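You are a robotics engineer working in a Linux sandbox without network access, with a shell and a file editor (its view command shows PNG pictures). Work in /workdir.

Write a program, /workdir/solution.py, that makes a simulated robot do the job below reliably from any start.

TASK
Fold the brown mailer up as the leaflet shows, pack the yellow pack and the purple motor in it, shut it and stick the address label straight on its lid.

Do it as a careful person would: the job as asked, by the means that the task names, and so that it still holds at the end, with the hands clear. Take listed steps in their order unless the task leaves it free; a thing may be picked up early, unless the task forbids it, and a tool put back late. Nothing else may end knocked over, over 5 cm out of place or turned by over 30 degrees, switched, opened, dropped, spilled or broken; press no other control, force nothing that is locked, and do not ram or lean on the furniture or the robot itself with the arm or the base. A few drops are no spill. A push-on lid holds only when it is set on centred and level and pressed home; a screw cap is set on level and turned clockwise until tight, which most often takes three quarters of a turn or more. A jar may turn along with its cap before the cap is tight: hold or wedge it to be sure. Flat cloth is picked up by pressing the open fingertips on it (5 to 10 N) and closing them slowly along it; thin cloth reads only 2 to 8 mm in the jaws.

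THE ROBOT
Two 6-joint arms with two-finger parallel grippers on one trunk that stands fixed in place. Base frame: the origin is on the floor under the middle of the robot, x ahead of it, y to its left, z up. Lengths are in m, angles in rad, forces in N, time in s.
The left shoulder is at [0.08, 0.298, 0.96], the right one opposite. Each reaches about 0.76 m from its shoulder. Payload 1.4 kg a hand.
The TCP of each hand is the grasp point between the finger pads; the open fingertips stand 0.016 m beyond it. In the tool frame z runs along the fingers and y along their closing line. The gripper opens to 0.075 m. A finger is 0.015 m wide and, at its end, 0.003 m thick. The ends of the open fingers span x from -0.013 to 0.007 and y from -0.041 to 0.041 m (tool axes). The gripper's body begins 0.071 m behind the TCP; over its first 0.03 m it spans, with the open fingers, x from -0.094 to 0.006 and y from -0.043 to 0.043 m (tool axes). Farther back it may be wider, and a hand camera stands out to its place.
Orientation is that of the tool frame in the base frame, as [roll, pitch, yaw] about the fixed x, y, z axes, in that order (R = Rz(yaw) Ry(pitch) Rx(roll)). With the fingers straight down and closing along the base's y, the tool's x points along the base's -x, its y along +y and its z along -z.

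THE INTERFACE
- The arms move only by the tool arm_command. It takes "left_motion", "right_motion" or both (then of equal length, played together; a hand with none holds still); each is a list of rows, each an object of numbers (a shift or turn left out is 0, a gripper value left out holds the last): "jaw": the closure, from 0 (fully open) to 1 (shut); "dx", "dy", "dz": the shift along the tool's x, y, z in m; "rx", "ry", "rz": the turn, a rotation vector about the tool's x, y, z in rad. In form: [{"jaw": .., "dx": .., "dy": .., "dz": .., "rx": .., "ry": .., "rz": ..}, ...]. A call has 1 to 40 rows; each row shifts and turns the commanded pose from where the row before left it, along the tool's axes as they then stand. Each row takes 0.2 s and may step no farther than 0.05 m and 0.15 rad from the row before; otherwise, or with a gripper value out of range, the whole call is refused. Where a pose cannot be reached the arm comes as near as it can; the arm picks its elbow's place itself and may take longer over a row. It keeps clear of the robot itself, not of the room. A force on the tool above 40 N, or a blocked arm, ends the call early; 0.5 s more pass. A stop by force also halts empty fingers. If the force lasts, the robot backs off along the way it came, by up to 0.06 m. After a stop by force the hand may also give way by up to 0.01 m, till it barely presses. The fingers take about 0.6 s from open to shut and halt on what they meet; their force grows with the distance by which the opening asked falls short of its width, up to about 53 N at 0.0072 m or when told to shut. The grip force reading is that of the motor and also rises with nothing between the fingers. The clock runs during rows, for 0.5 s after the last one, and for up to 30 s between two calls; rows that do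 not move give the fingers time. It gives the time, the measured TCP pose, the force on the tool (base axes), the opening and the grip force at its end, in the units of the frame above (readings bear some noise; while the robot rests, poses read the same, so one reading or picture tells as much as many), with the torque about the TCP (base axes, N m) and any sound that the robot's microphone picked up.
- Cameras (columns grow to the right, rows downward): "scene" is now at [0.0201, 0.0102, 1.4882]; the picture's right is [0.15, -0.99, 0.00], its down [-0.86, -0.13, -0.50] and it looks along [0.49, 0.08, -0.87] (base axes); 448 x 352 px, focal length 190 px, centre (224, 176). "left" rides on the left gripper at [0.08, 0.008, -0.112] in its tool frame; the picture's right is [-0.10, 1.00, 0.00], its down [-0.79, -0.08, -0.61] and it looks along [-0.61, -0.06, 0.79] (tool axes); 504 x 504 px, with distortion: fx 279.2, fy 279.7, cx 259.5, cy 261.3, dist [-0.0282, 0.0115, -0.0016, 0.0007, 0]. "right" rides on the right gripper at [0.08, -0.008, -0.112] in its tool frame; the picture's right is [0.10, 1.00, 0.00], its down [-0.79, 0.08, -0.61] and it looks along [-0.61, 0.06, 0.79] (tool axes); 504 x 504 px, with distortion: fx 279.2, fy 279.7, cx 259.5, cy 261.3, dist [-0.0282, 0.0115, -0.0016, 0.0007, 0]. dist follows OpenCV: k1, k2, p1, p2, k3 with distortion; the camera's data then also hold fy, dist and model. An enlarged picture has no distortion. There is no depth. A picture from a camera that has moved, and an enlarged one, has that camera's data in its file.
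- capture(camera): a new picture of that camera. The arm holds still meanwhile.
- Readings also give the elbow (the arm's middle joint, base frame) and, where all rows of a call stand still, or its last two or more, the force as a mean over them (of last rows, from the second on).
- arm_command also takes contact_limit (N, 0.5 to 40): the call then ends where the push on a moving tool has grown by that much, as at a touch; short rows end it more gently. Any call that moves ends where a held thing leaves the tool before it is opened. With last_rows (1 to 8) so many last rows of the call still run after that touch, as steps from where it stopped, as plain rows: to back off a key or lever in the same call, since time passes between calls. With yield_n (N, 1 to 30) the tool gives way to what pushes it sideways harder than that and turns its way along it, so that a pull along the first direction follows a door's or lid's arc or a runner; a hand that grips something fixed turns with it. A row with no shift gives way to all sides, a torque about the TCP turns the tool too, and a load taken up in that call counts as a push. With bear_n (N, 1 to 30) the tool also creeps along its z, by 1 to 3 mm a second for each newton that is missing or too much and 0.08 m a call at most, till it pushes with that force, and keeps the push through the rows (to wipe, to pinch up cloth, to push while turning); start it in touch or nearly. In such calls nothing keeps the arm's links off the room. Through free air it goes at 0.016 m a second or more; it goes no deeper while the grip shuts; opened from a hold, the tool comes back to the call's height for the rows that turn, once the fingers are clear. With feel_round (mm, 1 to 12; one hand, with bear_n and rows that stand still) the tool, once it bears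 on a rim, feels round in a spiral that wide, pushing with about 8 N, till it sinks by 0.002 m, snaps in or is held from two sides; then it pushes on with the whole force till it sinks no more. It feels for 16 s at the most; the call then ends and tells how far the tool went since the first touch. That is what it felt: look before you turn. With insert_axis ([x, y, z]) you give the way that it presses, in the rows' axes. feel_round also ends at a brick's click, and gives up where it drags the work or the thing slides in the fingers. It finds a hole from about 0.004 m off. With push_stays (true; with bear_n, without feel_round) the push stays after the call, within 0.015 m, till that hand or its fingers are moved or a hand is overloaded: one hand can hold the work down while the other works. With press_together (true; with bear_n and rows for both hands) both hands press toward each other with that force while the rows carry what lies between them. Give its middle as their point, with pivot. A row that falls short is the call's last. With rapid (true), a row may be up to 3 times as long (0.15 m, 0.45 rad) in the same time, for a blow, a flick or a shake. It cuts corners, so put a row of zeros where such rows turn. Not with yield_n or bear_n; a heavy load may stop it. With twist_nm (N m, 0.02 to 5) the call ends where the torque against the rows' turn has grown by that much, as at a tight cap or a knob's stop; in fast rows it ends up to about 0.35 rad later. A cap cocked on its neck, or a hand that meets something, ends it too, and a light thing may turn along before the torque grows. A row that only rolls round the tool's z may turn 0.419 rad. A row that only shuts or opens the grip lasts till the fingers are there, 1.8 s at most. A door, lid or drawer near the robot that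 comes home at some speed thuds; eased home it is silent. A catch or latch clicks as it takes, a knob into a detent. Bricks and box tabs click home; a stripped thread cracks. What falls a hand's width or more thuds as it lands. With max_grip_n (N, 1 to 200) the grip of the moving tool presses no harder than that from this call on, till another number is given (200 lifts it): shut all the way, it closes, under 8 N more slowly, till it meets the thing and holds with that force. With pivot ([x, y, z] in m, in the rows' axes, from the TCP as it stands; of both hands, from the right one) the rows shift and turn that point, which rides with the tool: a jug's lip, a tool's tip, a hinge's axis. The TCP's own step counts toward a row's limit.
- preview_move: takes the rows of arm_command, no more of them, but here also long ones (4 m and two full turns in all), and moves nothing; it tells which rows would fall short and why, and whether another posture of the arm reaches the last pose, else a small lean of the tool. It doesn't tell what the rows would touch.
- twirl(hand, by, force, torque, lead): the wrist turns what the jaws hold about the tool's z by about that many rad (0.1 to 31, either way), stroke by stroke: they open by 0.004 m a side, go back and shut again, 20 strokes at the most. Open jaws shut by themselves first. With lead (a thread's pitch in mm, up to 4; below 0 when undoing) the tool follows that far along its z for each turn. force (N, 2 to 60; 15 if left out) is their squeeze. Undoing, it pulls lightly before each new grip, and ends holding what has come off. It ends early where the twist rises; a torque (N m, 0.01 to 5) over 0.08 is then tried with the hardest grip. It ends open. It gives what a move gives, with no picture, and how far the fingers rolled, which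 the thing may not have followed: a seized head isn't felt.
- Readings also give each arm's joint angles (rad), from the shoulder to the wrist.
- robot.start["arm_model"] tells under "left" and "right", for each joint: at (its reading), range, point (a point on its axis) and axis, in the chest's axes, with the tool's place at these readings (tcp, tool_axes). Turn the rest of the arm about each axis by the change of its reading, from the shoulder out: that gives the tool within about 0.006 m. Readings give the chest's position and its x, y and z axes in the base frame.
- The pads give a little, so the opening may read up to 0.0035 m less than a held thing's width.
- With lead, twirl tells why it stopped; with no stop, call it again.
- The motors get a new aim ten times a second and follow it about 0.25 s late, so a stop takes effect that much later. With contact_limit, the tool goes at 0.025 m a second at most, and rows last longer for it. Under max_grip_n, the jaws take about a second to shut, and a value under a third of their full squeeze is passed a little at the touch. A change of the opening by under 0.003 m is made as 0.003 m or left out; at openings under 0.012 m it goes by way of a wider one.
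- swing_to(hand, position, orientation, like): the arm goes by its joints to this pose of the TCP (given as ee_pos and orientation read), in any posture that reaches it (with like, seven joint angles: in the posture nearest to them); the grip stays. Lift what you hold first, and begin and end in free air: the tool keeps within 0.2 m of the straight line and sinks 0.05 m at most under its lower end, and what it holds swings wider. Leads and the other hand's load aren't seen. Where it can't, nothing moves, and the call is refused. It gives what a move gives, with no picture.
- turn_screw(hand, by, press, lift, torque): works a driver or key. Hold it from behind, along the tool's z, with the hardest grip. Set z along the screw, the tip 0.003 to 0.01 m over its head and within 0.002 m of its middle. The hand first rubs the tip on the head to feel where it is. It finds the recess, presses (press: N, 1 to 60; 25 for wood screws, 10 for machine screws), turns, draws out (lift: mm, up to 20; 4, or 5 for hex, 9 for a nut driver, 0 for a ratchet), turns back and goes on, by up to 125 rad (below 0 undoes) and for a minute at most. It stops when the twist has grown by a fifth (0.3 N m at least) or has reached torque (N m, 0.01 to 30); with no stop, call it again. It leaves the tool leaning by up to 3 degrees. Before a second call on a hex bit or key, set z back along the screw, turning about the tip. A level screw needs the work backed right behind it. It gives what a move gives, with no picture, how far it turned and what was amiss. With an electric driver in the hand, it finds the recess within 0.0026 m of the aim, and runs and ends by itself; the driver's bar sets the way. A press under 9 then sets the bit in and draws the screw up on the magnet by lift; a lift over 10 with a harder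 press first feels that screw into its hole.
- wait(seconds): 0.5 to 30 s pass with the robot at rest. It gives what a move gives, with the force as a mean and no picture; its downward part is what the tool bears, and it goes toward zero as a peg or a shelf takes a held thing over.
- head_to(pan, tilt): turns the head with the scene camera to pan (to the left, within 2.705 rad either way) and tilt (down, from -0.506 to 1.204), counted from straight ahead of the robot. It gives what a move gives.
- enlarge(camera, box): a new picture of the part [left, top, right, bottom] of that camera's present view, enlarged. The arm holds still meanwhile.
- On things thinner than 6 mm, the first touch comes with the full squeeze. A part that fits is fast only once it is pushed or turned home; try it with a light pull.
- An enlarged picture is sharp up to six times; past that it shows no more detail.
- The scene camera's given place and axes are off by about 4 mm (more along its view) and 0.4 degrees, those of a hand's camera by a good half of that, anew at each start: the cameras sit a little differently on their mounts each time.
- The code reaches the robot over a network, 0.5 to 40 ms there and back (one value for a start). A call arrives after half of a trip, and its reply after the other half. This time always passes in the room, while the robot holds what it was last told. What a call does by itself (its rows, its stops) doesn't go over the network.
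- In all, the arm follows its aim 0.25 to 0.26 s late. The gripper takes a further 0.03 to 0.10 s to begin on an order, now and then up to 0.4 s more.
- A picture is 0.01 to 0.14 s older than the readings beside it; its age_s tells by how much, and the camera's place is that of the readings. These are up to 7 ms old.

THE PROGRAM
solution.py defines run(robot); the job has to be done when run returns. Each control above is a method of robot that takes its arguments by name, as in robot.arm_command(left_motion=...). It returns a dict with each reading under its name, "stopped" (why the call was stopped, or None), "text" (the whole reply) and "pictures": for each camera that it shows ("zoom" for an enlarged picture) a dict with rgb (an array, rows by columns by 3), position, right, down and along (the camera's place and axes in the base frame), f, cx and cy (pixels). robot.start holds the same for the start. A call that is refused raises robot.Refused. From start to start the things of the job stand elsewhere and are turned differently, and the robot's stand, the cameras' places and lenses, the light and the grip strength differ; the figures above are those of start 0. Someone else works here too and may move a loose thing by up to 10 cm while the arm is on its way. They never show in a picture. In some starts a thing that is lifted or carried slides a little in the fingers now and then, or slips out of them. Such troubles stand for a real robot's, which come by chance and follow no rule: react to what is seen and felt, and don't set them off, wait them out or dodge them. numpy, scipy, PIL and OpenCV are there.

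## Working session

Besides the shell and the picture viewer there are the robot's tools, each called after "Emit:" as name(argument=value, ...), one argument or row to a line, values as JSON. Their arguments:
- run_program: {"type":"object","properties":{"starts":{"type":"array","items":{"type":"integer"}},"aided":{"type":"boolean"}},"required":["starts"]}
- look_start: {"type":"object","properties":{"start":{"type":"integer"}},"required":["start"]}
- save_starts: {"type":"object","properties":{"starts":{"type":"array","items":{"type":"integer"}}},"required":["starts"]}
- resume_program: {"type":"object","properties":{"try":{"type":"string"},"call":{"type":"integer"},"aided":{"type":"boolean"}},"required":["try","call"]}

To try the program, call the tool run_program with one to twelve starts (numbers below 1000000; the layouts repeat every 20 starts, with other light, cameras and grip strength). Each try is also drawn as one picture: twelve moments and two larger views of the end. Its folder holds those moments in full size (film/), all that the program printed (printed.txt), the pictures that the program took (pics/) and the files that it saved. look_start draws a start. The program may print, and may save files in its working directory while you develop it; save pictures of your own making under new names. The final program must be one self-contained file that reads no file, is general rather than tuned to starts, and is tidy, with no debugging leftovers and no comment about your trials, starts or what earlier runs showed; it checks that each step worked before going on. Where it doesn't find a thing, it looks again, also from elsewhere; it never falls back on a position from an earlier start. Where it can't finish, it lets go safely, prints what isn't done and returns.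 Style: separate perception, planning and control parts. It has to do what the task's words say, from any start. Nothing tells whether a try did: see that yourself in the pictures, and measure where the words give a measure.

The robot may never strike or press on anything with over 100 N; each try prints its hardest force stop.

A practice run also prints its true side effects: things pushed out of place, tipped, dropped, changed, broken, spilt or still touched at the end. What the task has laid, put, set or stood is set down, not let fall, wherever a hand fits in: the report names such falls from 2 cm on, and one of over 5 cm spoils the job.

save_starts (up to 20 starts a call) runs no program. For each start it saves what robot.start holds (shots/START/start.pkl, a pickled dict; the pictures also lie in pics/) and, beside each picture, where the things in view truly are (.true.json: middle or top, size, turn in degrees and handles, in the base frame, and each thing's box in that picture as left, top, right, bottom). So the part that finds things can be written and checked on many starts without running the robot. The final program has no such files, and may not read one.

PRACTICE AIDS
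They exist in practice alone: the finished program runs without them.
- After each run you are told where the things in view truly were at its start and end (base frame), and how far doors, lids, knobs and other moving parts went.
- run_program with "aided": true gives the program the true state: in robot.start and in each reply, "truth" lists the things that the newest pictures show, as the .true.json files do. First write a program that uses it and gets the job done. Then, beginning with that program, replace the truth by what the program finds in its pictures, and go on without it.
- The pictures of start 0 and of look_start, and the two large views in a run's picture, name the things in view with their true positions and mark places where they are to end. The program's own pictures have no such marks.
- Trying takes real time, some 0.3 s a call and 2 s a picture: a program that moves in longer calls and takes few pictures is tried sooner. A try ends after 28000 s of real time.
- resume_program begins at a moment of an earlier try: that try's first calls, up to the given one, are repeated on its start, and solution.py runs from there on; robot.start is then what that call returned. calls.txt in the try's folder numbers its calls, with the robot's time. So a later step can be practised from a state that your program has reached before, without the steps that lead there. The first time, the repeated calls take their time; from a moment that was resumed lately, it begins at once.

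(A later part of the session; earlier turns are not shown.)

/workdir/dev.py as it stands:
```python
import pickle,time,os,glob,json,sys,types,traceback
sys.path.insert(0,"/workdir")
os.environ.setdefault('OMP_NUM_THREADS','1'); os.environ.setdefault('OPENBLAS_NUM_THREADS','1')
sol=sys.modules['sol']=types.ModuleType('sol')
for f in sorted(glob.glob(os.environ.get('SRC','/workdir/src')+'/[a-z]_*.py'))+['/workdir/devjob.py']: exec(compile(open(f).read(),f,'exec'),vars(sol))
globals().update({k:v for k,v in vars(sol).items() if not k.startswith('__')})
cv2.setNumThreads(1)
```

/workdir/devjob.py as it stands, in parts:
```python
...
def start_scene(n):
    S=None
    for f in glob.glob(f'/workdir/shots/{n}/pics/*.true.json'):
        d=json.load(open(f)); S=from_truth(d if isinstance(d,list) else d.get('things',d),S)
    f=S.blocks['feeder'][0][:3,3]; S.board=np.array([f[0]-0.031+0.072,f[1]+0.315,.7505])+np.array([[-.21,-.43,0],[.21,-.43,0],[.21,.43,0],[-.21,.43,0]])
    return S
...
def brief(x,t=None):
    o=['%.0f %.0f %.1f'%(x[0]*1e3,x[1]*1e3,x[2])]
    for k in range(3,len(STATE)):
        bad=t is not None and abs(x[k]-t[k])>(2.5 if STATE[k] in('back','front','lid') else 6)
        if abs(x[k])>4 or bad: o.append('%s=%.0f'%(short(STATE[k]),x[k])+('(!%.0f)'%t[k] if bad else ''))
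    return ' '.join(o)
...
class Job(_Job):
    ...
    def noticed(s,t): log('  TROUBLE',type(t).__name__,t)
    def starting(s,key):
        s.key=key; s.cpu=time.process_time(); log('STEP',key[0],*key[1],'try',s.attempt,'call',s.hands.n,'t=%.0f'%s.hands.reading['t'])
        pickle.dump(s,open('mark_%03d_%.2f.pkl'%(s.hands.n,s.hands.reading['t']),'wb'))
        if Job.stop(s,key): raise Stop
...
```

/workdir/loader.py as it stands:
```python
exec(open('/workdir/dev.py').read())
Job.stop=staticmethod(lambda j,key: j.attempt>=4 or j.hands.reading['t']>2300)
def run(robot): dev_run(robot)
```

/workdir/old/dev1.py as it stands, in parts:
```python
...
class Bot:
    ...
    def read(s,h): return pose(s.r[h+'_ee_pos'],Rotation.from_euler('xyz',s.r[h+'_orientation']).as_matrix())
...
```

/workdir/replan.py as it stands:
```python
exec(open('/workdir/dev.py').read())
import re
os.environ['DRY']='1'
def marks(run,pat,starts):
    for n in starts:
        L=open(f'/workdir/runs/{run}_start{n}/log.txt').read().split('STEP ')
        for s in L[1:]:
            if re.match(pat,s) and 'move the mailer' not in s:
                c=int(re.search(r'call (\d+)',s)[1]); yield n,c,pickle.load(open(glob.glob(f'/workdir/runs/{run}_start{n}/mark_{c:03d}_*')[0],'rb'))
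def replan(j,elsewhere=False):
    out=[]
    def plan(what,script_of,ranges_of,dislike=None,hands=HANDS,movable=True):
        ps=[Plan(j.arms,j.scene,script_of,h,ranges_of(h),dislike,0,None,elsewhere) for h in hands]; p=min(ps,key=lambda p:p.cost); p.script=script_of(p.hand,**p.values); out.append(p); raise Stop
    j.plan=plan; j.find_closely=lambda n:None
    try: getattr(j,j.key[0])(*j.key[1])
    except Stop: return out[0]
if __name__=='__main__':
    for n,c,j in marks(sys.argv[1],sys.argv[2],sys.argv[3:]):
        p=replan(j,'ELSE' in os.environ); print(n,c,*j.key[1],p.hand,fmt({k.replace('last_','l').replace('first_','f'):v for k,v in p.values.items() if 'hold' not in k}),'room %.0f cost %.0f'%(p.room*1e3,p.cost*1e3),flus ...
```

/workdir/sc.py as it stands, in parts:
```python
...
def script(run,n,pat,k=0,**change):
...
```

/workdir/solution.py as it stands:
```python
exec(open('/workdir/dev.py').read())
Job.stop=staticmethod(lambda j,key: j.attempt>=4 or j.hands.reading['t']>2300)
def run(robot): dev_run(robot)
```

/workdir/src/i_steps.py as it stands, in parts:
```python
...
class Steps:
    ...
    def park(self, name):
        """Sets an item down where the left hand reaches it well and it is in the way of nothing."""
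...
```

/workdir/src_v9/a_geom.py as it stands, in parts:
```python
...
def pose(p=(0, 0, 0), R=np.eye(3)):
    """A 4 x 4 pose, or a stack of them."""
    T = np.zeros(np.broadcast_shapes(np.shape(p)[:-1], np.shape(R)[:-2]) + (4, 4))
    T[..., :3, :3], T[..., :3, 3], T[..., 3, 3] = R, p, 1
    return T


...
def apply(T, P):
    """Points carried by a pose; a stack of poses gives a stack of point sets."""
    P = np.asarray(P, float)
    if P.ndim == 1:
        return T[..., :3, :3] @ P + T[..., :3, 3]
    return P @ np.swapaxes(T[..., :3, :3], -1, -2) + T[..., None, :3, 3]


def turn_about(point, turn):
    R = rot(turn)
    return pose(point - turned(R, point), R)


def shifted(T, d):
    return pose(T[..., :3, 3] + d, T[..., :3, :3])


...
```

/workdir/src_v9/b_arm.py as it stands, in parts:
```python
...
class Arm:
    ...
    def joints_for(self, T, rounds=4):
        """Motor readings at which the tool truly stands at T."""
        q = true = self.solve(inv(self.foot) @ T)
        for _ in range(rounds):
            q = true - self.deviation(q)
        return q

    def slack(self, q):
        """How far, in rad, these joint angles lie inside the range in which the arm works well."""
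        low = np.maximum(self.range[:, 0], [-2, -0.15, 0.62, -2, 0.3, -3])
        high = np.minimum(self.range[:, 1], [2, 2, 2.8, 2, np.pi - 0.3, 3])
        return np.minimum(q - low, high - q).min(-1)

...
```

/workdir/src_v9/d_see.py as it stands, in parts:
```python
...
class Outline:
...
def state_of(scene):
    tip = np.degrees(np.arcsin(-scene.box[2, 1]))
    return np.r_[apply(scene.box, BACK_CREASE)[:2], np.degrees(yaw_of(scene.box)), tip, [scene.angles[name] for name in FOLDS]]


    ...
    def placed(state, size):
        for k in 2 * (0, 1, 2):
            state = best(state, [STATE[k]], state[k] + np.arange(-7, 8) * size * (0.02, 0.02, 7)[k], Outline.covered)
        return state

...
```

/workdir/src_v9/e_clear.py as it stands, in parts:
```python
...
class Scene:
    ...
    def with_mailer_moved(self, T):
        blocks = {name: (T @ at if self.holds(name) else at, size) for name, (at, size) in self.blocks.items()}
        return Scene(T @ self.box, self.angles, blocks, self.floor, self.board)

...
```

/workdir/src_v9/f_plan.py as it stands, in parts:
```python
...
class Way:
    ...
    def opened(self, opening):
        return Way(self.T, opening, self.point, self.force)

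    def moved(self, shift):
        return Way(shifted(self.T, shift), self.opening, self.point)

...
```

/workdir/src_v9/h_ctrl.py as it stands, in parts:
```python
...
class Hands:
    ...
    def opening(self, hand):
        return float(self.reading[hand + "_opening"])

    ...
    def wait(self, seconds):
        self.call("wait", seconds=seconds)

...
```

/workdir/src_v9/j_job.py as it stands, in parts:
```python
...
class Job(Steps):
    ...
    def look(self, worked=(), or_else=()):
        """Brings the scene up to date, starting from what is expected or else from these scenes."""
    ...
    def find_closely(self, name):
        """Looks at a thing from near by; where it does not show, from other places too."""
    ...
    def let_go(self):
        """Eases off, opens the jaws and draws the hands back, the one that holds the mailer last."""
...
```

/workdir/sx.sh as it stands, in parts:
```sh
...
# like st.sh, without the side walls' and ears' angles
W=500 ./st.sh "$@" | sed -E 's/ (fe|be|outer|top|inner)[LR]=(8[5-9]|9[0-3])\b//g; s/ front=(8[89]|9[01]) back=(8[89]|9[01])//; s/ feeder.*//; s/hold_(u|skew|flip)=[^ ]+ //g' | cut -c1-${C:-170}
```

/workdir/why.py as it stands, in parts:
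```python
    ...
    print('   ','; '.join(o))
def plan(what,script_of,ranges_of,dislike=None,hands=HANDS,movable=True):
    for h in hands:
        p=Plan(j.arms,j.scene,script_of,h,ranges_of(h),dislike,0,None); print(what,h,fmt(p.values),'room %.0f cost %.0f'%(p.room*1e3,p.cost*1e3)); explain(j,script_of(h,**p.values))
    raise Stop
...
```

```bash
cd /workdir && cat > drop.py <<'E'
exec(open('/workdir/loader.py').read())
def tr(s,name):
    for t in s.hands.truth or []:
        if t['name'].endswith(name): return 'TRUE %s %s yaw %s tilt %s size %s'%(name,t['centre'],t['yaw'],t['tilt'],t['size'])
def work(s):
    rng=np.random.default_rng(int(s.scene.floor*1e7))
    for k in range(14):
        name='motor' if k%3<2 else 'pack'
        s.attempt,s.script=0,None; s.starting(('park',(name,)))
        def perform(script):
            st=script.stages; hand='left'; script.stages=st[:6]
            Job.perform(s,script)
            w=s.hands.way[hand]; up=w.moved(rng.uniform(0.04,0.08)*Z); s.hands.go(hand,up)
            a=rng.uniform(0,360); turn=rad(rng.uniform(0,45))*vec(cos(a),sin(a),0)
            t=Way(turn_about(apply(up.T,TIP),turn)@up.T)
            if s.arms[hand].slack(s.arms[hand].joints_for(t.T))>0.05: s.hands.go(hand,t); up=t
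            if k%2: s.hands.go(hand,up,max_grip_n=1); s.hands.wait(1)
            s.hands.go(hand,up.opened(s.hands.opening(hand)+0.012)); s.hands.go(hand,up.opened(0.075).moved(0.03*Z),max_grip_n=200)
            log('  DROP %.0f'%deg(np.linalg.norm(turn)))
        s.perform=perform
        try: s.park(name)
        except Trouble as t: s.noticed(t); s.let_go()
        vars(s).pop('perform'); s.look(); s.find_closely(name); log(' ',tr(s,name))
Job.work=work
E
cp drop.py solution.py
```

```text
(no output)
```

Emit:
run_program(
  starts=[55003,55026,55051,55072,55098,55117],
  aided=true,
)

```text
start 55003: the program ran to its end; ended at 240 s after 230 calls; force stops 0; side effects: post rollers was dropped, not set down; yellow pack was let fall 8 cm into its place; picture: runs/093_start55003/film.png
truly, at the start (base frame, m): brown mailer middle [0.415, -0.01, 0.75], turned -90.0 degrees; yellow pack middle [0.58, 0.354, 0.762], turned -41.0 degrees; brown mailer inside top [0.419, -0.01, 0.752], turned -90.0 degrees; purple motor middle [0.569, 0.188, 0.767], turned 68.0 degrees; address label middle [0.418, -0.325, 0.824], turned -90.0 degrees; brown mailer right front ear middle [0.332, -0.112, 0.75], turned to -0.0 degrees (shut 90.0, open 0.0); brown mailer front wall middle [0.331, -0.01, 0.75], turned to 0.0 degrees (shut 90.0, open 0.0); brown mailer right outer wall middle [0.415, -0.126, 0.75], turned to 0.0 degrees (shut 90.0, open 0.0); brown mailer right wall top middle [0.415, -0.162, 0.75], turned to -0.0 degrees (shut 90.0, open 0.0); brown mailer left front ear middle [0.332, 0.093, 0.75], turned to -0.0 degrees (shut 90.0, open 0.0); brown mailer right inner wall middle [0.415, -0.197, 0.75], turned to -0.0 degrees (shut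 90.0, open 0.0); brown mailer left outer wall middle [0.415, 0.106, 0.75], turned to -0.0 degrees (shut 90.0, open 0.0); brown mailer right back ear middle [0.498, -0.112, 0.75], turned to 0.0 degrees (shut 90.0, open 0.0); parcel board middle [0.49, -0.01, 0.744], turned -90.0 degrees; brown mailer back wall middle [0.499, -0.01, 0.75], turned to -0.0 degrees (shut 90.0, open 0.0); brown mailer left wall top middle [0.415, 0.142, 0.75], turned to -0.0 degrees (shut 90.0, open 0.0)
truly, at the end (base frame, m): brown mailer middle [0.415, -0.01, 0.75], turned -90.0 degrees; yellow pack middle [0.497, 0.356, 0.769], turned -166.0 degrees; brown mailer inside top [0.419, -0.01, 0.752], turned -90.0 degrees; purple motor middle [0.645, 0.179, 0.767], turned 65.0 degrees; address label middle [0.418, -0.325, 0.824], turned -90.0 degrees; label feeder middle [0.461, -0.325, 0.786], turned -90.0 degrees; brown mailer right inner wall middle [0.415, -0.197, 0.75], turned to -0.0 degrees (shut 90.0, open 0.0); brown mailer right wall top middle [0.415, -0.162, 0.75], turned to -0.0 degrees (shut 90.0, open 0.0); brown mailer right front ear middle [0.332, -0.112, 0.75], turned to -0.0 degrees (shut 90.0, open 0.0); brown mailer right outer wall middle [0.415, -0.126, 0.75], turned to 0.0 degrees (shut 90.0, open 0.0); model lighthouse middle [0.59, -0.76, 0.866], turned -90.0 degrees
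truly, parts that move: brown mailer right front ear turns from 90 (shut) to 0 (open) degrees: -0 at the start, -0 to -0 on the way, -0 at the end; brown mailer front wall turns from 90 (shut) to 0 (open) degrees: 0 at the start, 0 to 0 on the way, 0 at the end; brown mailer right outer wall turns from 90 (shut) to 0 (open) degrees: 0 at the start, 0 to 0 on the way, 0 at the end; brown mailer right wall top turns from 90 (shut) to 0 (open) degrees: -0 at the start, -0 to -0 on the way, -0 at the end; brown mailer left front ear turns from 90 (shut) to 0 (open) degrees: -0 at the start, -0 to -0 on the way, -0 at the end; brown mailer right inner wall turns from 90 (shut) to 0 (open) degrees: -0 at the start, -0 to -0 on the way, -0 at the end; brown mailer left outer wall turns from 90 (shut) to 0 (open) degrees: -0 at the start, -0 to -0 on the way, -0 at the end; brown mailer right back ear turns from 90 (shut) to 0 (open) degrees: 0 at the start, 0 to 0 on the way, 0 at the end
DONE ('park', ('motor',))

start 55026: the program ran to its end; ended at 411 s after 357 calls; force stops 0; side effects: post rollers was dropped, not set down; post motor was dropped, not set down; yellow pack was let fall 8 cm into its place; purple motor was let fall 9 cm into its place; picture: runs/093_start55026/film.png
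truly, at the start (base frame, m): brown mailer middle [0.463, 0.009, 0.75], turned -90.0 degrees; yellow pack middle [0.546, 0.196, 0.762], turned 177.0 degrees; brown mailer inside top [0.467, 0.009, 0.752], turned -90.0 degrees; purple motor middle [0.432, 0.369, 0.767], turned 90.0 degrees; address label middle [0.467, -0.306, 0.824], turned -90.0 degrees; brown mailer left front ear middle [0.38, 0.111, 0.75], turned to -0.0 degrees (shut 90.0, open 0.0); brown mailer right front ear middle [0.381, -0.094, 0.75], turned to -0.0 degrees (shut 90.0, open 0.0); brown mailer front wall middle [0.38, 0.009, 0.75], turned to 0.0 degrees (shut 90.0, open 0.0); brown mailer left outer wall middle [0.463, 0.125, 0.75], turned to -0.0 degrees (shut 90.0, open 0.0); brown mailer left wall top middle [0.463, 0.161, 0.75], turned to -0.0 degrees (shut 90.0, open 0.0); brown mailer left inner wall middle [0.463, 0.196, 0.75], turned to -0.0 degrees (shut 90.0, open 0.0); brown mailer right outer wall middle [0.463, -0.107, 0.75], turned to 0.0 degrees (shut 90.0, open 0.0); brown mailer right wall top middle [0.464, -0.143, 0.75], turned to -0.0 degrees (shut 90.0, open 0.0); brown mailer right inner wall middle [0.464, -0.178, 0.75], turned to -0.0 degrees (shut 90.0, open 0.0); brown mailer left back ear middle [0.546, 0.112, 0.75], turned to 0.0 degrees (shut 90.0, open 0.0); brown mailer right back ear middle [0.546, -0.093, 0.75], turned to 0.0 degrees (shut 90.0, open 0.0)
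truly, at the end (base frame, m): brown mailer middle [0.463, 0.009, 0.75], turned -90.0 degrees; yellow pack middle [0.492, 0.388, 0.762], turned 18.0 degrees; brown mailer inside top [0.467, 0.009, 0.752], turned -90.0 degrees; purple motor middle [0.385, 0.365, 0.767], turned 178.0 degrees; address label middle [0.467, -0.306, 0.824], turned -90.0 degrees; label feeder middle [0.51, -0.306, 0.786], turned -90.0 degrees; brown mailer right inner wall middle [0.464, -0.178, 0.75], turned to -0.0 degrees (shut 90.0, open 0.0); brown mailer right wall top middle [0.464, -0.143, 0.75], turned to -0.0 degrees (shut 90.0, open 0.0)
truly, parts that move: brown mailer left front ear turns from 90 (shut) to 0 (open) degrees: -0 at the start, -0 to -0 on the way, -0 at the end; brown mailer right front ear turns from 90 (shut) to 0 (open) degrees: -0 at the start, -0 to -0 on the way, -0 at the end; brown mailer front wall turns from 90 (shut) to 0 (open) degrees: 0 at the start, 0 to 0 on the way, 0 at the end; brown mailer left outer wall turns from 90 (shut) to 0 (open) degrees: -0 at the start, -0 to -0 on the way, 0 at the end; brown mailer left wall top turns from 90 (shut) to 0 (open) degrees: -0 at the start, -0 to -0 on the way, -0 at the end; brown mailer left inner wall turns from 90 (shut) to 0 (open) degrees: -0 at the start, -0 to -0 on the way, -0 at the end; brown mailer right outer wall turns from 90 (shut) to 0 (open) degrees: 0 at the start, 0 to 0 on the way, 0 at the end; brown mailer right wall top turns from 90 (shut) to 0 (open) degrees: -0 at the start, -0 to -0 on the way, -0 at the end
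DONE ('park', ('motor',))

start 55051: the program ran to its end; ended at 417 s after 356 calls; force stops 0; side effects: post rollers was dropped, not set down; post motor was dropped, not set down; yellow pack was let fall 8 cm into its place; purple motor was let fall 9 cm into its place; picture: runs/093_start55051/film.png
truly, at the start (base frame, m): brown mailer middle [0.462, 0.04, 0.75], turned -84.0 degrees; yellow pack middle [0.586, 0.347, 0.762], turned -10.0 degrees; brown mailer inside top [0.466, 0.04, 0.752], turned -84.0 degrees; purple motor middle [0.441, 0.371, 0.767], turned 5.0 degrees; address label middle [0.456, -0.301, 0.824], turned -90.0 degrees; brown mailer right front ear middle [0.391, -0.071, 0.75], turned to -0.0 degrees (shut 90.0, open 0.0); brown mailer left inner wall middle [0.442, 0.225, 0.75], turned to -0.0 degrees (shut 90.0, open 0.0); brown mailer left wall top middle [0.446, 0.191, 0.75], turned to -0.0 degrees (shut 90.0, open 0.0); brown mailer left front ear middle [0.369, 0.133, 0.75], turned to -0.0 degrees (shut 90.0, open 0.0); brown mailer left outer wall middle [0.449, 0.155, 0.75], turned to -0.0 degrees (shut 90.0, open 0.0); brown mailer front wall middle [0.379, 0.031, 0.75], turned to 0.0 degrees (shut 90.0, open 0.0); brown mailer right outer wall middle [0.474, -0.076, 0.75], turned to 0.0 degrees (shut 90.0, open 0.0); brown mailer right wall top middle [0.478, -0.111, 0.75], turned to -0.0 degrees (shut 90.0, open 0.0); brown mailer right inner wall middle [0.482, -0.146, 0.75], turned to -0.0 degrees (shut 90.0, open 0.0); brown mailer left back ear middle [0.533, 0.151, 0.75], turned to 0.0 degrees (shut 90.0, open 0.0); brown mailer right back ear middle [0.555, -0.053, 0.75], turned to 0.0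 degrees (shut 90.0, open 0.0)
truly, at the end (base frame, m): brown mailer middle [0.462, 0.04, 0.75], turned -84.0 degrees; yellow pack middle [0.449, 0.391, 0.762], turned -148.0 degrees; brown mailer inside top [0.466, 0.04, 0.752], turned -84.0 degrees; purple motor middle [0.379, 0.316, 0.767], turned -168.0 degrees; address label middle [0.456, -0.301, 0.824], turned -90.0 degrees; label feeder middle [0.499, -0.301, 0.786], turned -90.0 degrees; brown mailer left inner wall middle [0.442, 0.225, 0.75], turned to 0.0 degrees (shut 90.0, open 0.0); brown mailer right inner wall middle [0.482, -0.146, 0.75], turned to 0.0 degrees (shut 90.0, open 0.0)
truly, parts that move: brown mailer right front ear turns from 90 (shut) to 0 (open) degrees: -0 at the start, -0 to -0 on the way, -0 at the end; brown mailer left inner wall turns from 90 (shut) to 0 (open) degrees: -0 at the start, -0 to -0 on the way, 0 at the end; brown mailer left wall top turns from 90 (shut) to 0 (open) degrees: -0 at the start, -0 to -0 on the way, 0 at the end; brown mailer left front ear turns from 90 (shut) to 0 (open) degrees: -0 at the start, -0 to -0 on the way, -0 at the end; brown mailer left outer wall turns from 90 (shut) to 0 (open) degrees: -0 at the start, -0 to -0 on the way, 0 at the end; brown mailer front wall turns from 90 (shut) to 0 (open) degrees: 0 at the start, 0 to 0 on the way, 0 at the end; brown mailer right outer wall turns from 90 (shut) to 0 (open) degrees: 0 at the start, 0 to 0 on the way, 0 at the end; brown mailer right wall top turns from 90 (shut) to 0 (open) degrees: -0 at the start, -0 to -0 on the way, -0 at the end
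DONE ('park', ('motor',))

start 55072: the program ran to its end; ended at 396 s after 347 calls; force stops 0; side effects: post rollers was dropped, not set down; post motor was dropped, not set down; yellow pack was let fall 7 cm into its place; purple motor was let fall 8 cm into its place; picture: runs/093_start55072/film.png
truly, at the start (base frame, m): brown mailer middle [0.357, 0.03, 0.75], turned -91.0 degrees; yellow pack middle [0.504, 0.251, 0.762], turned -137.0 degrees; brown mailer inside top [0.361, 0.03, 0.752], turned -91.0 degrees; purple motor middle [0.288, 0.35, 0.767], turned 112.0 degrees; address label middle [0.355, -0.285, 0.824], turned -91.0 degrees; brown mailer left wall top middle [0.359, 0.181, 0.75], turned to -0.0 degrees (shut 90.0, open 0.0); brown mailer left inner wall middle [0.36, 0.216, 0.75], turned to -0.0 degrees (shut 90.0, open 0.0); brown mailer left outer wall middle [0.359, 0.146, 0.75], turned to -0.0 degrees (shut 90.0, open 0.0); brown mailer left front ear middle [0.276, 0.133, 0.75], turned to -0.0 degrees (shut 90.0, open 0.0); brown mailer left back ear middle [0.441, 0.131, 0.75], turned to 0.0 degrees (shut 90.0, open 0.0); brown mailer right front ear middle [0.273, -0.072, 0.75], turned to -0.0 degrees (shut 90.0, open 0.0); brown mailer right outer wall middle [0.355, -0.086, 0.75], turned to 0.0 degrees (shut 90.0, open 0.0); brown mailer right wall top middle [0.355, -0.122, 0.75], turned to -0.0 degrees (shut 90.0, open 0.0); brown mailer front wall middle [0.273, 0.031, 0.75], turned to 0.0 degrees (shut 90.0, open 0.0); brown mailer right inner wall middle [0.354, -0.157, 0.75], turned to -0.0 degrees (shut 90.0, open 0.0); brown mailer back wall middle [0.441, 0.028, 0.75], turned to -0.0 degrees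 (shut 90.0, open 0.0)
truly, at the end (base frame, m): brown mailer middle [0.357, 0.03, 0.75], turned -91.0 degrees; yellow pack middle [0.354, 0.389, 0.762], turned -4.0 degrees; brown mailer inside top [0.361, 0.03, 0.752], turned -91.0 degrees; purple motor middle [0.46, 0.395, 0.767], turned -179.0 degrees; address label middle [0.355, -0.285, 0.824], turned -91.0 degrees; label feeder middle [0.398, -0.286, 0.786], turned -91.0 degrees; model lighthouse middle [0.54, -0.71, 0.866], turned -90.0 degrees; teal platter middle [0.54, -0.71, 0.814], turned -90.0 degrees; brown mailer right inner wall middle [0.354, -0.157, 0.75], turned to -0.0 degrees (shut 90.0, open 0.0); brown mailer left inner wall middle [0.36, 0.216, 0.75], turned to -0.0 degrees (shut 90.0, open 0.0); brown mailer right wall top middle [0.355, -0.122, 0.75], turned to -0.0 degrees (shut 90.0, open 0.0); brown mailer left wall top middle [0.359, 0.181, 0.75], turned to -0.0 degrees (shut 90.0, open 0.0)
truly, parts that move: brown mailer left wall top turns from 90 (shut) to 0 (open) degrees: -0 at the start, -0 to -0 on the way, -0 at the end; brown mailer left inner wall turns from 90 (shut) to 0 (open) degrees: -0 at the start, -0 to -0 on the way, -0 at the end; brown mailer left outer wall turns from 90 (shut) to 0 (open) degrees: -0 at the start, -0 to -0 on the way, -0 at the end; brown mailer left front ear turns from 90 (shut) to 0 (open) degrees: -0 at the start, -0 to -0 on the way, -0 at the end; brown mailer left back ear turns from 90 (shut) to 0 (open) degrees: 0 at the start, 0 to 0 on the way, 0 at the end; brown mailer right front ear turns from 90 (shut) to 0 (open) degrees: -0 at the start, -0 to -0 on the way, -0 at the end; brown mailer right outer wall turns from 90 (shut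) to 0 (open) degrees: 0 at the start, 0 to 0 on the way, 0 at the end; brown mailer right wall top turns from 90 (shut) to 0 (open) degrees: -0 at the start, -0 to -0 on the way, -0 at the end
DONE ('park', ('motor',))

start 55098: the program ran to its end; ended at 388 s after 344 calls; force stops 0; side effects: post rollers was dropped, not set down; post motor was dropped, not set down; yellow pack was let fall 9 cm into its place; purple motor was let fall 9 cm into its place; picture: runs/093_start55098/film.png
truly, at the start (base frame, m): brown mailer middle [0.456, -0.061, 0.75], turned -90.0 degrees; yellow pack middle [0.659, 0.127, 0.762], turned 132.0 degrees; brown mailer inside top [0.46, -0.061, 0.752], turned -90.0 degrees; purple motor middle [0.438, 0.282, 0.767], turned -167.0 degrees; address label middle [0.461, -0.376, 0.824], turned -90.0 degrees; brown mailer left front ear middle [0.373, 0.041, 0.75], turned to -0.0 degrees (shut 90.0, open 0.0); brown mailer left inner wall middle [0.455, 0.126, 0.75], turned to -0.0 degrees (shut 90.0, open 0.0); brown mailer left wall top middle [0.456, 0.091, 0.75], turned to -0.0 degrees (shut 90.0, open 0.0); brown mailer left outer wall middle [0.456, 0.055, 0.75], turned to -0.0 degrees (shut 90.0, open 0.0); brown mailer right front ear middle [0.374, -0.164, 0.75], turned to -0.0 degrees (shut 90.0, open 0.0); brown mailer front wall middle [0.373, -0.061, 0.75], turned to 0.0 degrees (shut 90.0, open 0.0); brown mailer right outer wall middle [0.457, -0.177, 0.75], turned to 0.0 degrees (shut 90.0, open 0.0); brown mailer left back ear middle [0.538, 0.042, 0.75], turned to 0.0 degrees (shut 90.0, open 0.0); brown mailer right wall top middle [0.457, -0.213, 0.75], turned to -0.0 degrees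 (shut 90.0, open 0.0); brown mailer right inner wall middle [0.457, -0.248, 0.75], turned to -0.0 degrees (shut 90.0, open 0.0); parcel board middle [0.531, -0.061, 0.744], turned -90.0 degrees
truly, at the end (base frame, m): brown mailer middle [0.456, -0.061, 0.75], turned -90.0 degrees; yellow pack middle [0.484, 0.305, 0.762], turned 0.0 degrees; brown mailer inside top [0.46, -0.061, 0.752], turned -90.0 degrees; purple motor middle [0.371, 0.306, 0.767], turned 180.0 degrees; address label middle [0.461, -0.376, 0.824], turned -90.0 degrees; label feeder middle [0.504, -0.376, 0.786], turned -90.0 degrees; brown mailer right inner wall middle [0.457, -0.248, 0.75], turned to -0.0 degrees (shut 90.0, open 0.0); brown mailer right wall top middle [0.457, -0.213, 0.75], turned to -0.0 degrees (shut 90.0, open 0.0); brown mailer right front ear middle [0.374, -0.164, 0.75], turned to -0.0 degrees (shut 90.0, open 0.0); brown mailer right outer wall middle [0.457, -0.177, 0.75], turned to 0.0 degrees (shut 90.0, open 0.0)
truly, parts that move: brown mailer left front ear turns from 90 (shut) to 0 (open) degrees: -0 at the start, -0 to -0 on the way, -0 at the end; brown mailer left inner wall turns from 90 (shut) to 0 (open) degrees: -0 at the start, -0 to -0 on the way, -0 at the end; brown mailer left wall top turns from 90 (shut) to 0 (open) degrees: -0 at the start, -0 to -0 on the way, -0 at the end; brown mailer left outer wall turns from 90 (shut) to 0 (open) degrees: -0 at the start, -0 to -0 on the way, 0 at the end; brown mailer right front ear turns from 90 (shut) to 0 (open) degrees: -0 at the start, -0 to -0 on the way, -0 at the end; brown mailer front wall turns from 90 (shut) to 0 (open) degrees: 0 at the start, 0 to 0 on the way, 0 at the end; brown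 mailer right outer wall turns from 90 (shut) to 0 (open) degrees: 0 at the start, 0 to 0 on the way, 0 at the end; brown mailer left back ear turns from 90 (shut) to 0 (open) degrees: 0 at the start, 0 to 0 on the way, 0 at the end
DONE ('park', ('motor',))

start 55117: the program ran to its end; ended at 405 s after 356 calls; force stops 0; side effects: post rollers was dropped, not set down; post motor was dropped, not set down; yellow pack was let fall 9 cm into its place; purple motor was let fall 9 cm into its place; picture: runs/093_start55117/film.png
truly, at the start (base frame, m): brown mailer middle [0.519, -0.087, 0.75], turned 32.0 degrees; yellow pack middle [0.679, 0.183, 0.762], turned -111.0 degrees; brown mailer inside top [0.517, -0.083, 0.752], turned 32.0 degrees; purple motor middle [0.427, 0.308, 0.767], turned 130.0 degrees; address label middle [0.468, -0.375, 0.824], turned -90.0 degrees; brown mailer left inner wall middle [0.361, -0.186, 0.75], turned to -0.0 degrees (shut 90.0, open 0.0); brown mailer left wall top middle [0.39, -0.168, 0.75], turned to -0.0 degrees (shut 90.0, open 0.0); brown mailer left back ear middle [0.388, -0.071, 0.75], turned to 0.0 degrees (shut 90.0, open 0.0); brown mailer left outer wall middle [0.421, -0.148, 0.75], turned to -0.0 degrees (shut 90.0, open 0.0); brown mailer tuck flap middle [0.389, 0.121, 0.75], turned to -0.0 degrees (shut 90.0, open 0.0); brown mailer left lid wing middle [0.35, 0.003, 0.75], turned to 0.0 degrees (shut 90.0, open 0.0); brown mailer lid middle [0.431, 0.054, 0.75], turned to -0.0 degrees (shut 90.0, open 0.0); brown mailer left front ear middle [0.476, -0.211, 0.75], turned to -0.0 degrees (shut 90.0, open 0.0); brown mailer back wall middle [0.474, -0.016, 0.75], turned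 to -0.0 degrees (shut 90.0, open 0.0); brown mailer right lid wing middle [0.512, 0.105, 0.75], turned to 0.0 degrees (shut 90.0, open 0.0); parcel board middle [0.54, -0.06, 0.744], turned -90.0 degrees
truly, at the end (base frame, m): brown mailer middle [0.519, -0.087, 0.75], turned 32.0 degrees; yellow pack middle [0.389, 0.293, 0.762], turned -50.0 degrees; brown mailer inside top [0.517, -0.083, 0.752], turned 32.0 degrees; purple motor middle [0.495, 0.308, 0.767], turned -58.0 degrees; address label middle [0.468, -0.375, 0.824], turned -90.0 degrees; label feeder middle [0.511, -0.375, 0.786], turned -90.0 degrees; brown mailer left inner wall middle [0.361, -0.186, 0.75], turned to 0.0 degrees (shut 90.0, open 0.0); brown mailer left wall top middle [0.39, -0.168, 0.75], turned to 0.0 degrees (shut 90.0, open 0.0); brown mailer left front ear middle [0.476, -0.211, 0.75], turned to -0.0 degrees (shut 90.0, open 0.0); brown mailer left outer wall middle [0.421, -0.148, 0.75], turned to -0.0 degrees (shut 90.0, open 0.0)
truly, parts that move: brown mailer left inner wall turns from 90 (shut) to 0 (open) degrees: -0 at the start, -0 to -0 on the way, 0 at the end; brown mailer left wall top turns from 90 (shut) to 0 (open) degrees: -0 at the start, -0 to -0 on the way, 0 at the end; brown mailer left back ear turns from 90 (shut) to 0 (open) degrees: 0 at the start, 0 to 0 on the way, 0 at the end; brown mailer left outer wall turns from 90 (shut) to 0 (open) degrees: -0 at the start, -0 to -0 on the way, -0 at the end; brown mailer tuck flap turns from 90 (shut) to 0 (open) degrees: -0 at the start, -0 to -0 on the way, -0 at the end; brown mailer left lid wing turns from 90 (shut) to 0 (open) degrees: 0 at the start, 0 to 0 on the way, 0 at the end; brown mailer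 lid turns from 90 (shut) to 0 (open) degrees: -0 at the start, -0 to -0 on the way, 0 at the end; brown mailer left front ear turns from 90 (shut) to 0 (open) degrees: -0 at the start, -0 to -0 on the way, -0 at the end
DONE ('park', ('motor',))
```

```bash
cd /workdir && for d in runs/093_*; do echo "== $d"; grep -E 'DROP|TRUE|TROUBLE' $d/log.txt | sed -E 's/  DROP /d/; s/  TRUE (.)[a-z]+ \[[^]]*, ([0-9.]+)\] yaw \S+ tilt (\S+) .*/\1:\3;/; s/  TROUBLE \S+//' | tr '\n' ' ' | cut -c1-600; echo; done
```

```text
== runs/093_start55003
 the motor has been moved m:0;  no room to move the motor m:0; d41 p:0;  no room to move the motor m:0;  no room to move the motor m:0; d29 p:90;  no room to move the motor m:0;  no room to move the motor m:0; d19 p:90;  no room to move the motor m:0;  no room to move the motor m:0; d35 p:90;  no room to move the motor m:0;  no room to move the motor m:0; 

== runs/093_start55026
d39 m:0; d31 m:0; d6 p:0; d21 m:0; d42 m:0; d7 p:0; d13 m:0; d24 m:0; d16 p:0; d21 m:0; d1 m:0; d21 p:0; d44 m:0; d9 m:0; 

== runs/093_start55051
d20 m:0; d16 m:0; d23 p:0; d13 m:0; d42 m:0; d35 p:0; d1 m:0; d41 m:0; d18 p:0; d21 m:0; d36 m:0; d17 p:0; d15 m:0; d14 m:0; 

== runs/093_start55072
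d39 m:0; d38 m:0; d30 p:0; d13 m:0; d39 m:0; d18 p:0; d37 m:0; d6 m:0;  the pack has been moved p:0; d0 m:0; d45 m:0; d24 p:0; d19 m:0; d16 m:0; 

== runs/093_start55098
d2 m:0; d39 m:0; d42 p:90; d22 m:0; d1 m:0; d14 p:90; d28 m:0;  the motor has been moved m:0; d23 p:180; d1 m:0; d5 m:0; d35 p:180; d26 m:0; d26 m:0; 

== runs/093_start55117
d34 m:0; d40 m:0; d6 p:0; d16 m:0; d28 m:0; d26 p:0; d19 m:0; d30 m:0; d39 p:0; d9 m:0; d24 m:0; d21 p:0; d3 m:0; d7 m:0; 
```

```bash
cd /workdir && cp loader.py solution.py; for f in $(grep -l "has been moved" runs/0[89]*/log.txt); do echo "$f $(grep -B12 -A3 -m1 'has been moved' $f | grep -E 'close|look|moved' | tail -3 | sed -E 's/^ *(look|close) p[0-9]+ ([-0-9.]+ [-0-9.]+ [-0-9.]+)?[^|]*\|/\2/; s/\([^)]*\)//g; s/feeder.*//; s/TROUBLE Postponed the//; s/has been//; s/close p[0-9]+//' | tr '\n' ' ' | tr -s ' ')" | cut -c6-220; done | head -30; python - <<'E'
exec(open('/workdir/dev.py').read())
for n in range(20):
    S=start_scene(n); print(n,'board x<%.3f'%S.board[:,0].max(),*['%s %.0f %.0f r=%.0f'%(k,*T[:2,3]*1e3,1e3*np.linalg.norm(T[:2,3]-[.06,.3])) for k,(T,_) in S.blocks.items() if k!='feeder'],end='; ')
E
```

```text
080_start3084/log.txt  motor moved 463 144 -90.4 packIN 36 12 94 motor 401 516 -30 packIN 36 12 94 motor 399 516 -29 
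085_start30011/log.txt  pack moved 473 22 -90.1 pack 582 344 170 motor 439 371 5 pack 582 344 168 motor 439 371 5 
085_start30016/log.txt  pack moved 469 117 -90.0 pack 538 393 4 motor 499 488 -90 pack 538 394 2 motor 499 488 -90 
086_start41100/log.txt  mailer moved 472 33 -87.4 pack 403 137 5 motor 443 416 129 pack 401 134 2 motor 443 416 129 
089_start52045/log.txt  motor moved 451 2 -90.1 packIN 35 11 94 motor 437 311 160 packIN 35 11 94 motor 436 309 155 
089_start52217/log.txt  pack moved 471 -3 -90.2 pack 704 260 74 motor 426 314 135 pack 705 261 69 motor 426 314 135 
091_start53068/log.txt  pack moved 470 20 -89.8 pack 474 337 32 motor 361 372 160 pack 475 338 34 motor 361 372 160 
093_start55003/log.txt  motor moved 450 -13 -89.7 pack 560 348 145 motor 629 178 65 pack 560 348 145 motor 627 177 64 
093_start55072/log.txt  pack moved 408 32 -91.0 
093_start55098/log.txt  motor moved 508 -59 -89.6 
0 board x<0.692 pack 349 377 r=299 motor 447 414 r=403; 1 board x<0.750 pack 567 150 r=529 motor 603 314 r=543; 2 board x<0.698 pack 574 303 r=514 motor 330 331 r=272; 3 board x<0.700 pack 580 354 r=523 motor 569 187 r=521; 4 board x<0.640 pack 531 510 r=516 motor 263 405 r=229; 5 board x<0.743 pack 436 324 r=377 motor 647 181 r=599; 6 board x<0.749 pack 546 196 r=497 motor 432 369 r=378; 7 board x<0.751 pack 629 262 r=570 motor 402 332 r=343; 8 board x<0.702 pack 518 387 r=466 motor 363 379 r=313; 9 board x<0.650 pack 534 344 r=476 motor 433 469 r=409; 10 board x<0.694 pack 351 312 r=291 motor 451 385 r=400; 11 board x<0.738 pack 586 347 r=528 motor 441 371 r=388; 12 board x<0.637 pack 504 251 r=447 motor 288 350 r=233; 13 board x<0.700 pack 622 441 r=579 motor 524 321 r=464; 14 board x<0.750 pack 548 306 r=488 motor 434 329 r=375; 15 board x<0.647 pack 532 365 r=476 motor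 467 465 r=439; 16 board x<0.745 pack 624 355 r=567 motor 509 501 r=492; 17 board x<0.750 pack 679 183 r=630 motor 427 308 r=367; 18 board x<0.743 pack 659 127 r=623 motor 438 283 r=378; 19 board x<0.696 pack 479 215 r=428 motor 346 281 r=287; 
```

```bash
cd /workdir && cat > t25.py <<'E'
from replan import *
n,c,j=next(marks('092','pack pack try 0',[54086]))
S=j.scene; print(brief(state_of(S)),S.board[:,:2].round(2).tolist())
S=S.with_mailer_moved(pose([0,-0.2,0])).placed('pack',None).placed('motor',None).placed('feeder',shifted(S.blocks['feeder'][0],-0.2*Y))
for name in sys.argv[1:]:
  print(name,'yaw',list(range(0,181,15)))
  for r in (0.2,0.24,0.45,0.5,0.54,0.58,0.62,0.66,0.69):
    o=[]
    for yaw in range(0,181 if name=='motor' else 91,15):
        j.scene=S.placed(name,pose([0.06+r,0.3,S.floor+(SIZES[name][2]-CARD)/2],rot(Z*rad(yaw)))); j.key=('park',(name,)); p=replan(j); o.append('%4.0f'%(p.room*1e3))
    print(r,*o,flush=True)
E
time python t25.py motor pack
```

```text
508 -20 -90.3 front=88 back=89 feL=88 beL=90 outerL=89 topL=90 innerL=90 feR=96 beR=86 outerR=89 topR=90 innerR=90 [[0.33, -0.42], [0.74, -0.42], [0.74, 0.42], [0.33, 0.42]]
motor yaw [0, 15, 30, 45, 60, 75, 90, 105, 120, 135, 150, 165, 180]Traceback (most recent call last):
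  File "/workdir/t25.py", line 10, in <module>
    j.scene=S.placed(name,pose([0.06+r,0.3,S.floor+(SIZES[name][2]-CARD)/2],rot(Z*rad(yaw)))); j.key=('park',(name,)); p=replan(j); o.append('%4.0f'%(p.room*1e3))
                                                                                                                         ~~~~~~^^^
  File "/workdir/replan.py", line 15, in replan
    try: getattr(j,j.key[0])(*j.key[1])
         ~~~~~~~~~~~~~~~~~~~^^^^^^^^^^^
  File "/workdir/src/i_steps.py", line 643, in park
    self.move_item(name, pose(P[np.argmin(np.maximum(short, 0).sum(0) - 0.02 * P[:, 1])], scene.box[:3, :3] @ rot(Z * rad(ITEMS[name]["seat"][2]))),
    ~~~~~~~~~~~~~~^^^^^^^^^^^^^^^^^^^^^^^^^^^^^^^^^^^^^^^^^^^^^^^^^^^^^^^^^^^^^^^^^^^^^^^^^^^^^^^^^^^^^^^^^^^^^^^^^^^^^^^^^^^^^^^^^^^^^^^^^^^^^^^^^^
                   (-70, 70), False)
                   ^^^^^^^^^^^^^^^^^
  File "/workdir/src/i_steps.py", line 594, in move_item
    script = self.plan("move the " + name, script_of, lambda hand: dict(
        quarter=(0, 3.99), tilt=(-58, 58), lean=(-22, 22), turn=turns, about=(-1, 1)),
        lambda lean, tilt, turn, **_: 5e-4 * abs(lean) + 3e-5 * abs(tilt) + 3e-5 * abs(turn), ["left"], False, 0.001 if inside else -0.001)
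TypeError: replan.<locals>.plan() takes from 3 to 6 positional arguments but 7 were given

real	0m0.681s
user	0m0.645s
sys	0m0.032s
```

```bash
cd /workdir && sed -i 's/hands=HANDS,movable=True):/hands=HANDS,movable=True,least_room=0):/' replan.py why.py && time python t25.py motor pack
```

```text
508 -20 -90.3 front=88 back=89 feL=88 beL=90 outerL=89 topL=90 innerL=90 feR=96 beR=86 outerR=89 topR=90 innerR=90 [[0.33, -0.42], [0.74, -0.42], [0.74, 0.42], [0.33, 0.42]]
motor yaw [0, 15, 30, 45, 60, 75, 90, 105, 120, 135, 150, 165, 180]
0.2  -14  -23  -23  -22  -21  -24  -26  -34  -41  -38  -52  -43  -52
0.24   19   17   15   18   18   16   14    6   -0   -8  -15  -21  -12
0.45   19   19   19   19   19   19   19   19   19   19   19   19   19
0.5   19   19   19   19   19   18   16   19   19   18   19   19   18
0.54   19   19   19   19   18    3  -67   -1   19   19   19   19   19
0.58   19   19   17   13   -3 -104 -329 -169   17   16   19   19   19
0.62   11   10    7   -3  -21 -359 -603 -427  -19   15   17   16   16
0.66    0   -2  -14  -19 -207 -624 -905 -690 -209  -14   10   17   17
0.69  -14  -16  -43  -59 -403 -843 -1135 -908 -396  -29   -6    6    9
pack yaw [0, 15, 30, 45, 60, 75, 90, 105, 120, 135, 150, 165, 180]
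0.2   19   19   19   19   19   19   19
0.24   30   30   30   29   30   30   22
0.45   30   30   29   25   29   29   30
0.5   19   20   20   20   19   21   20
0.54   19   22   19   19   19   19   20
0.58   19   19   20   19   19   20   20
0.62   15   16   17   11   19   19   19
0.66   17   15    6  -14    5   15   18
0.69    4    2  -14  -28  -14    1    4
real	2m45.347s
user	2m38.958s
sys	0m5.890s
```

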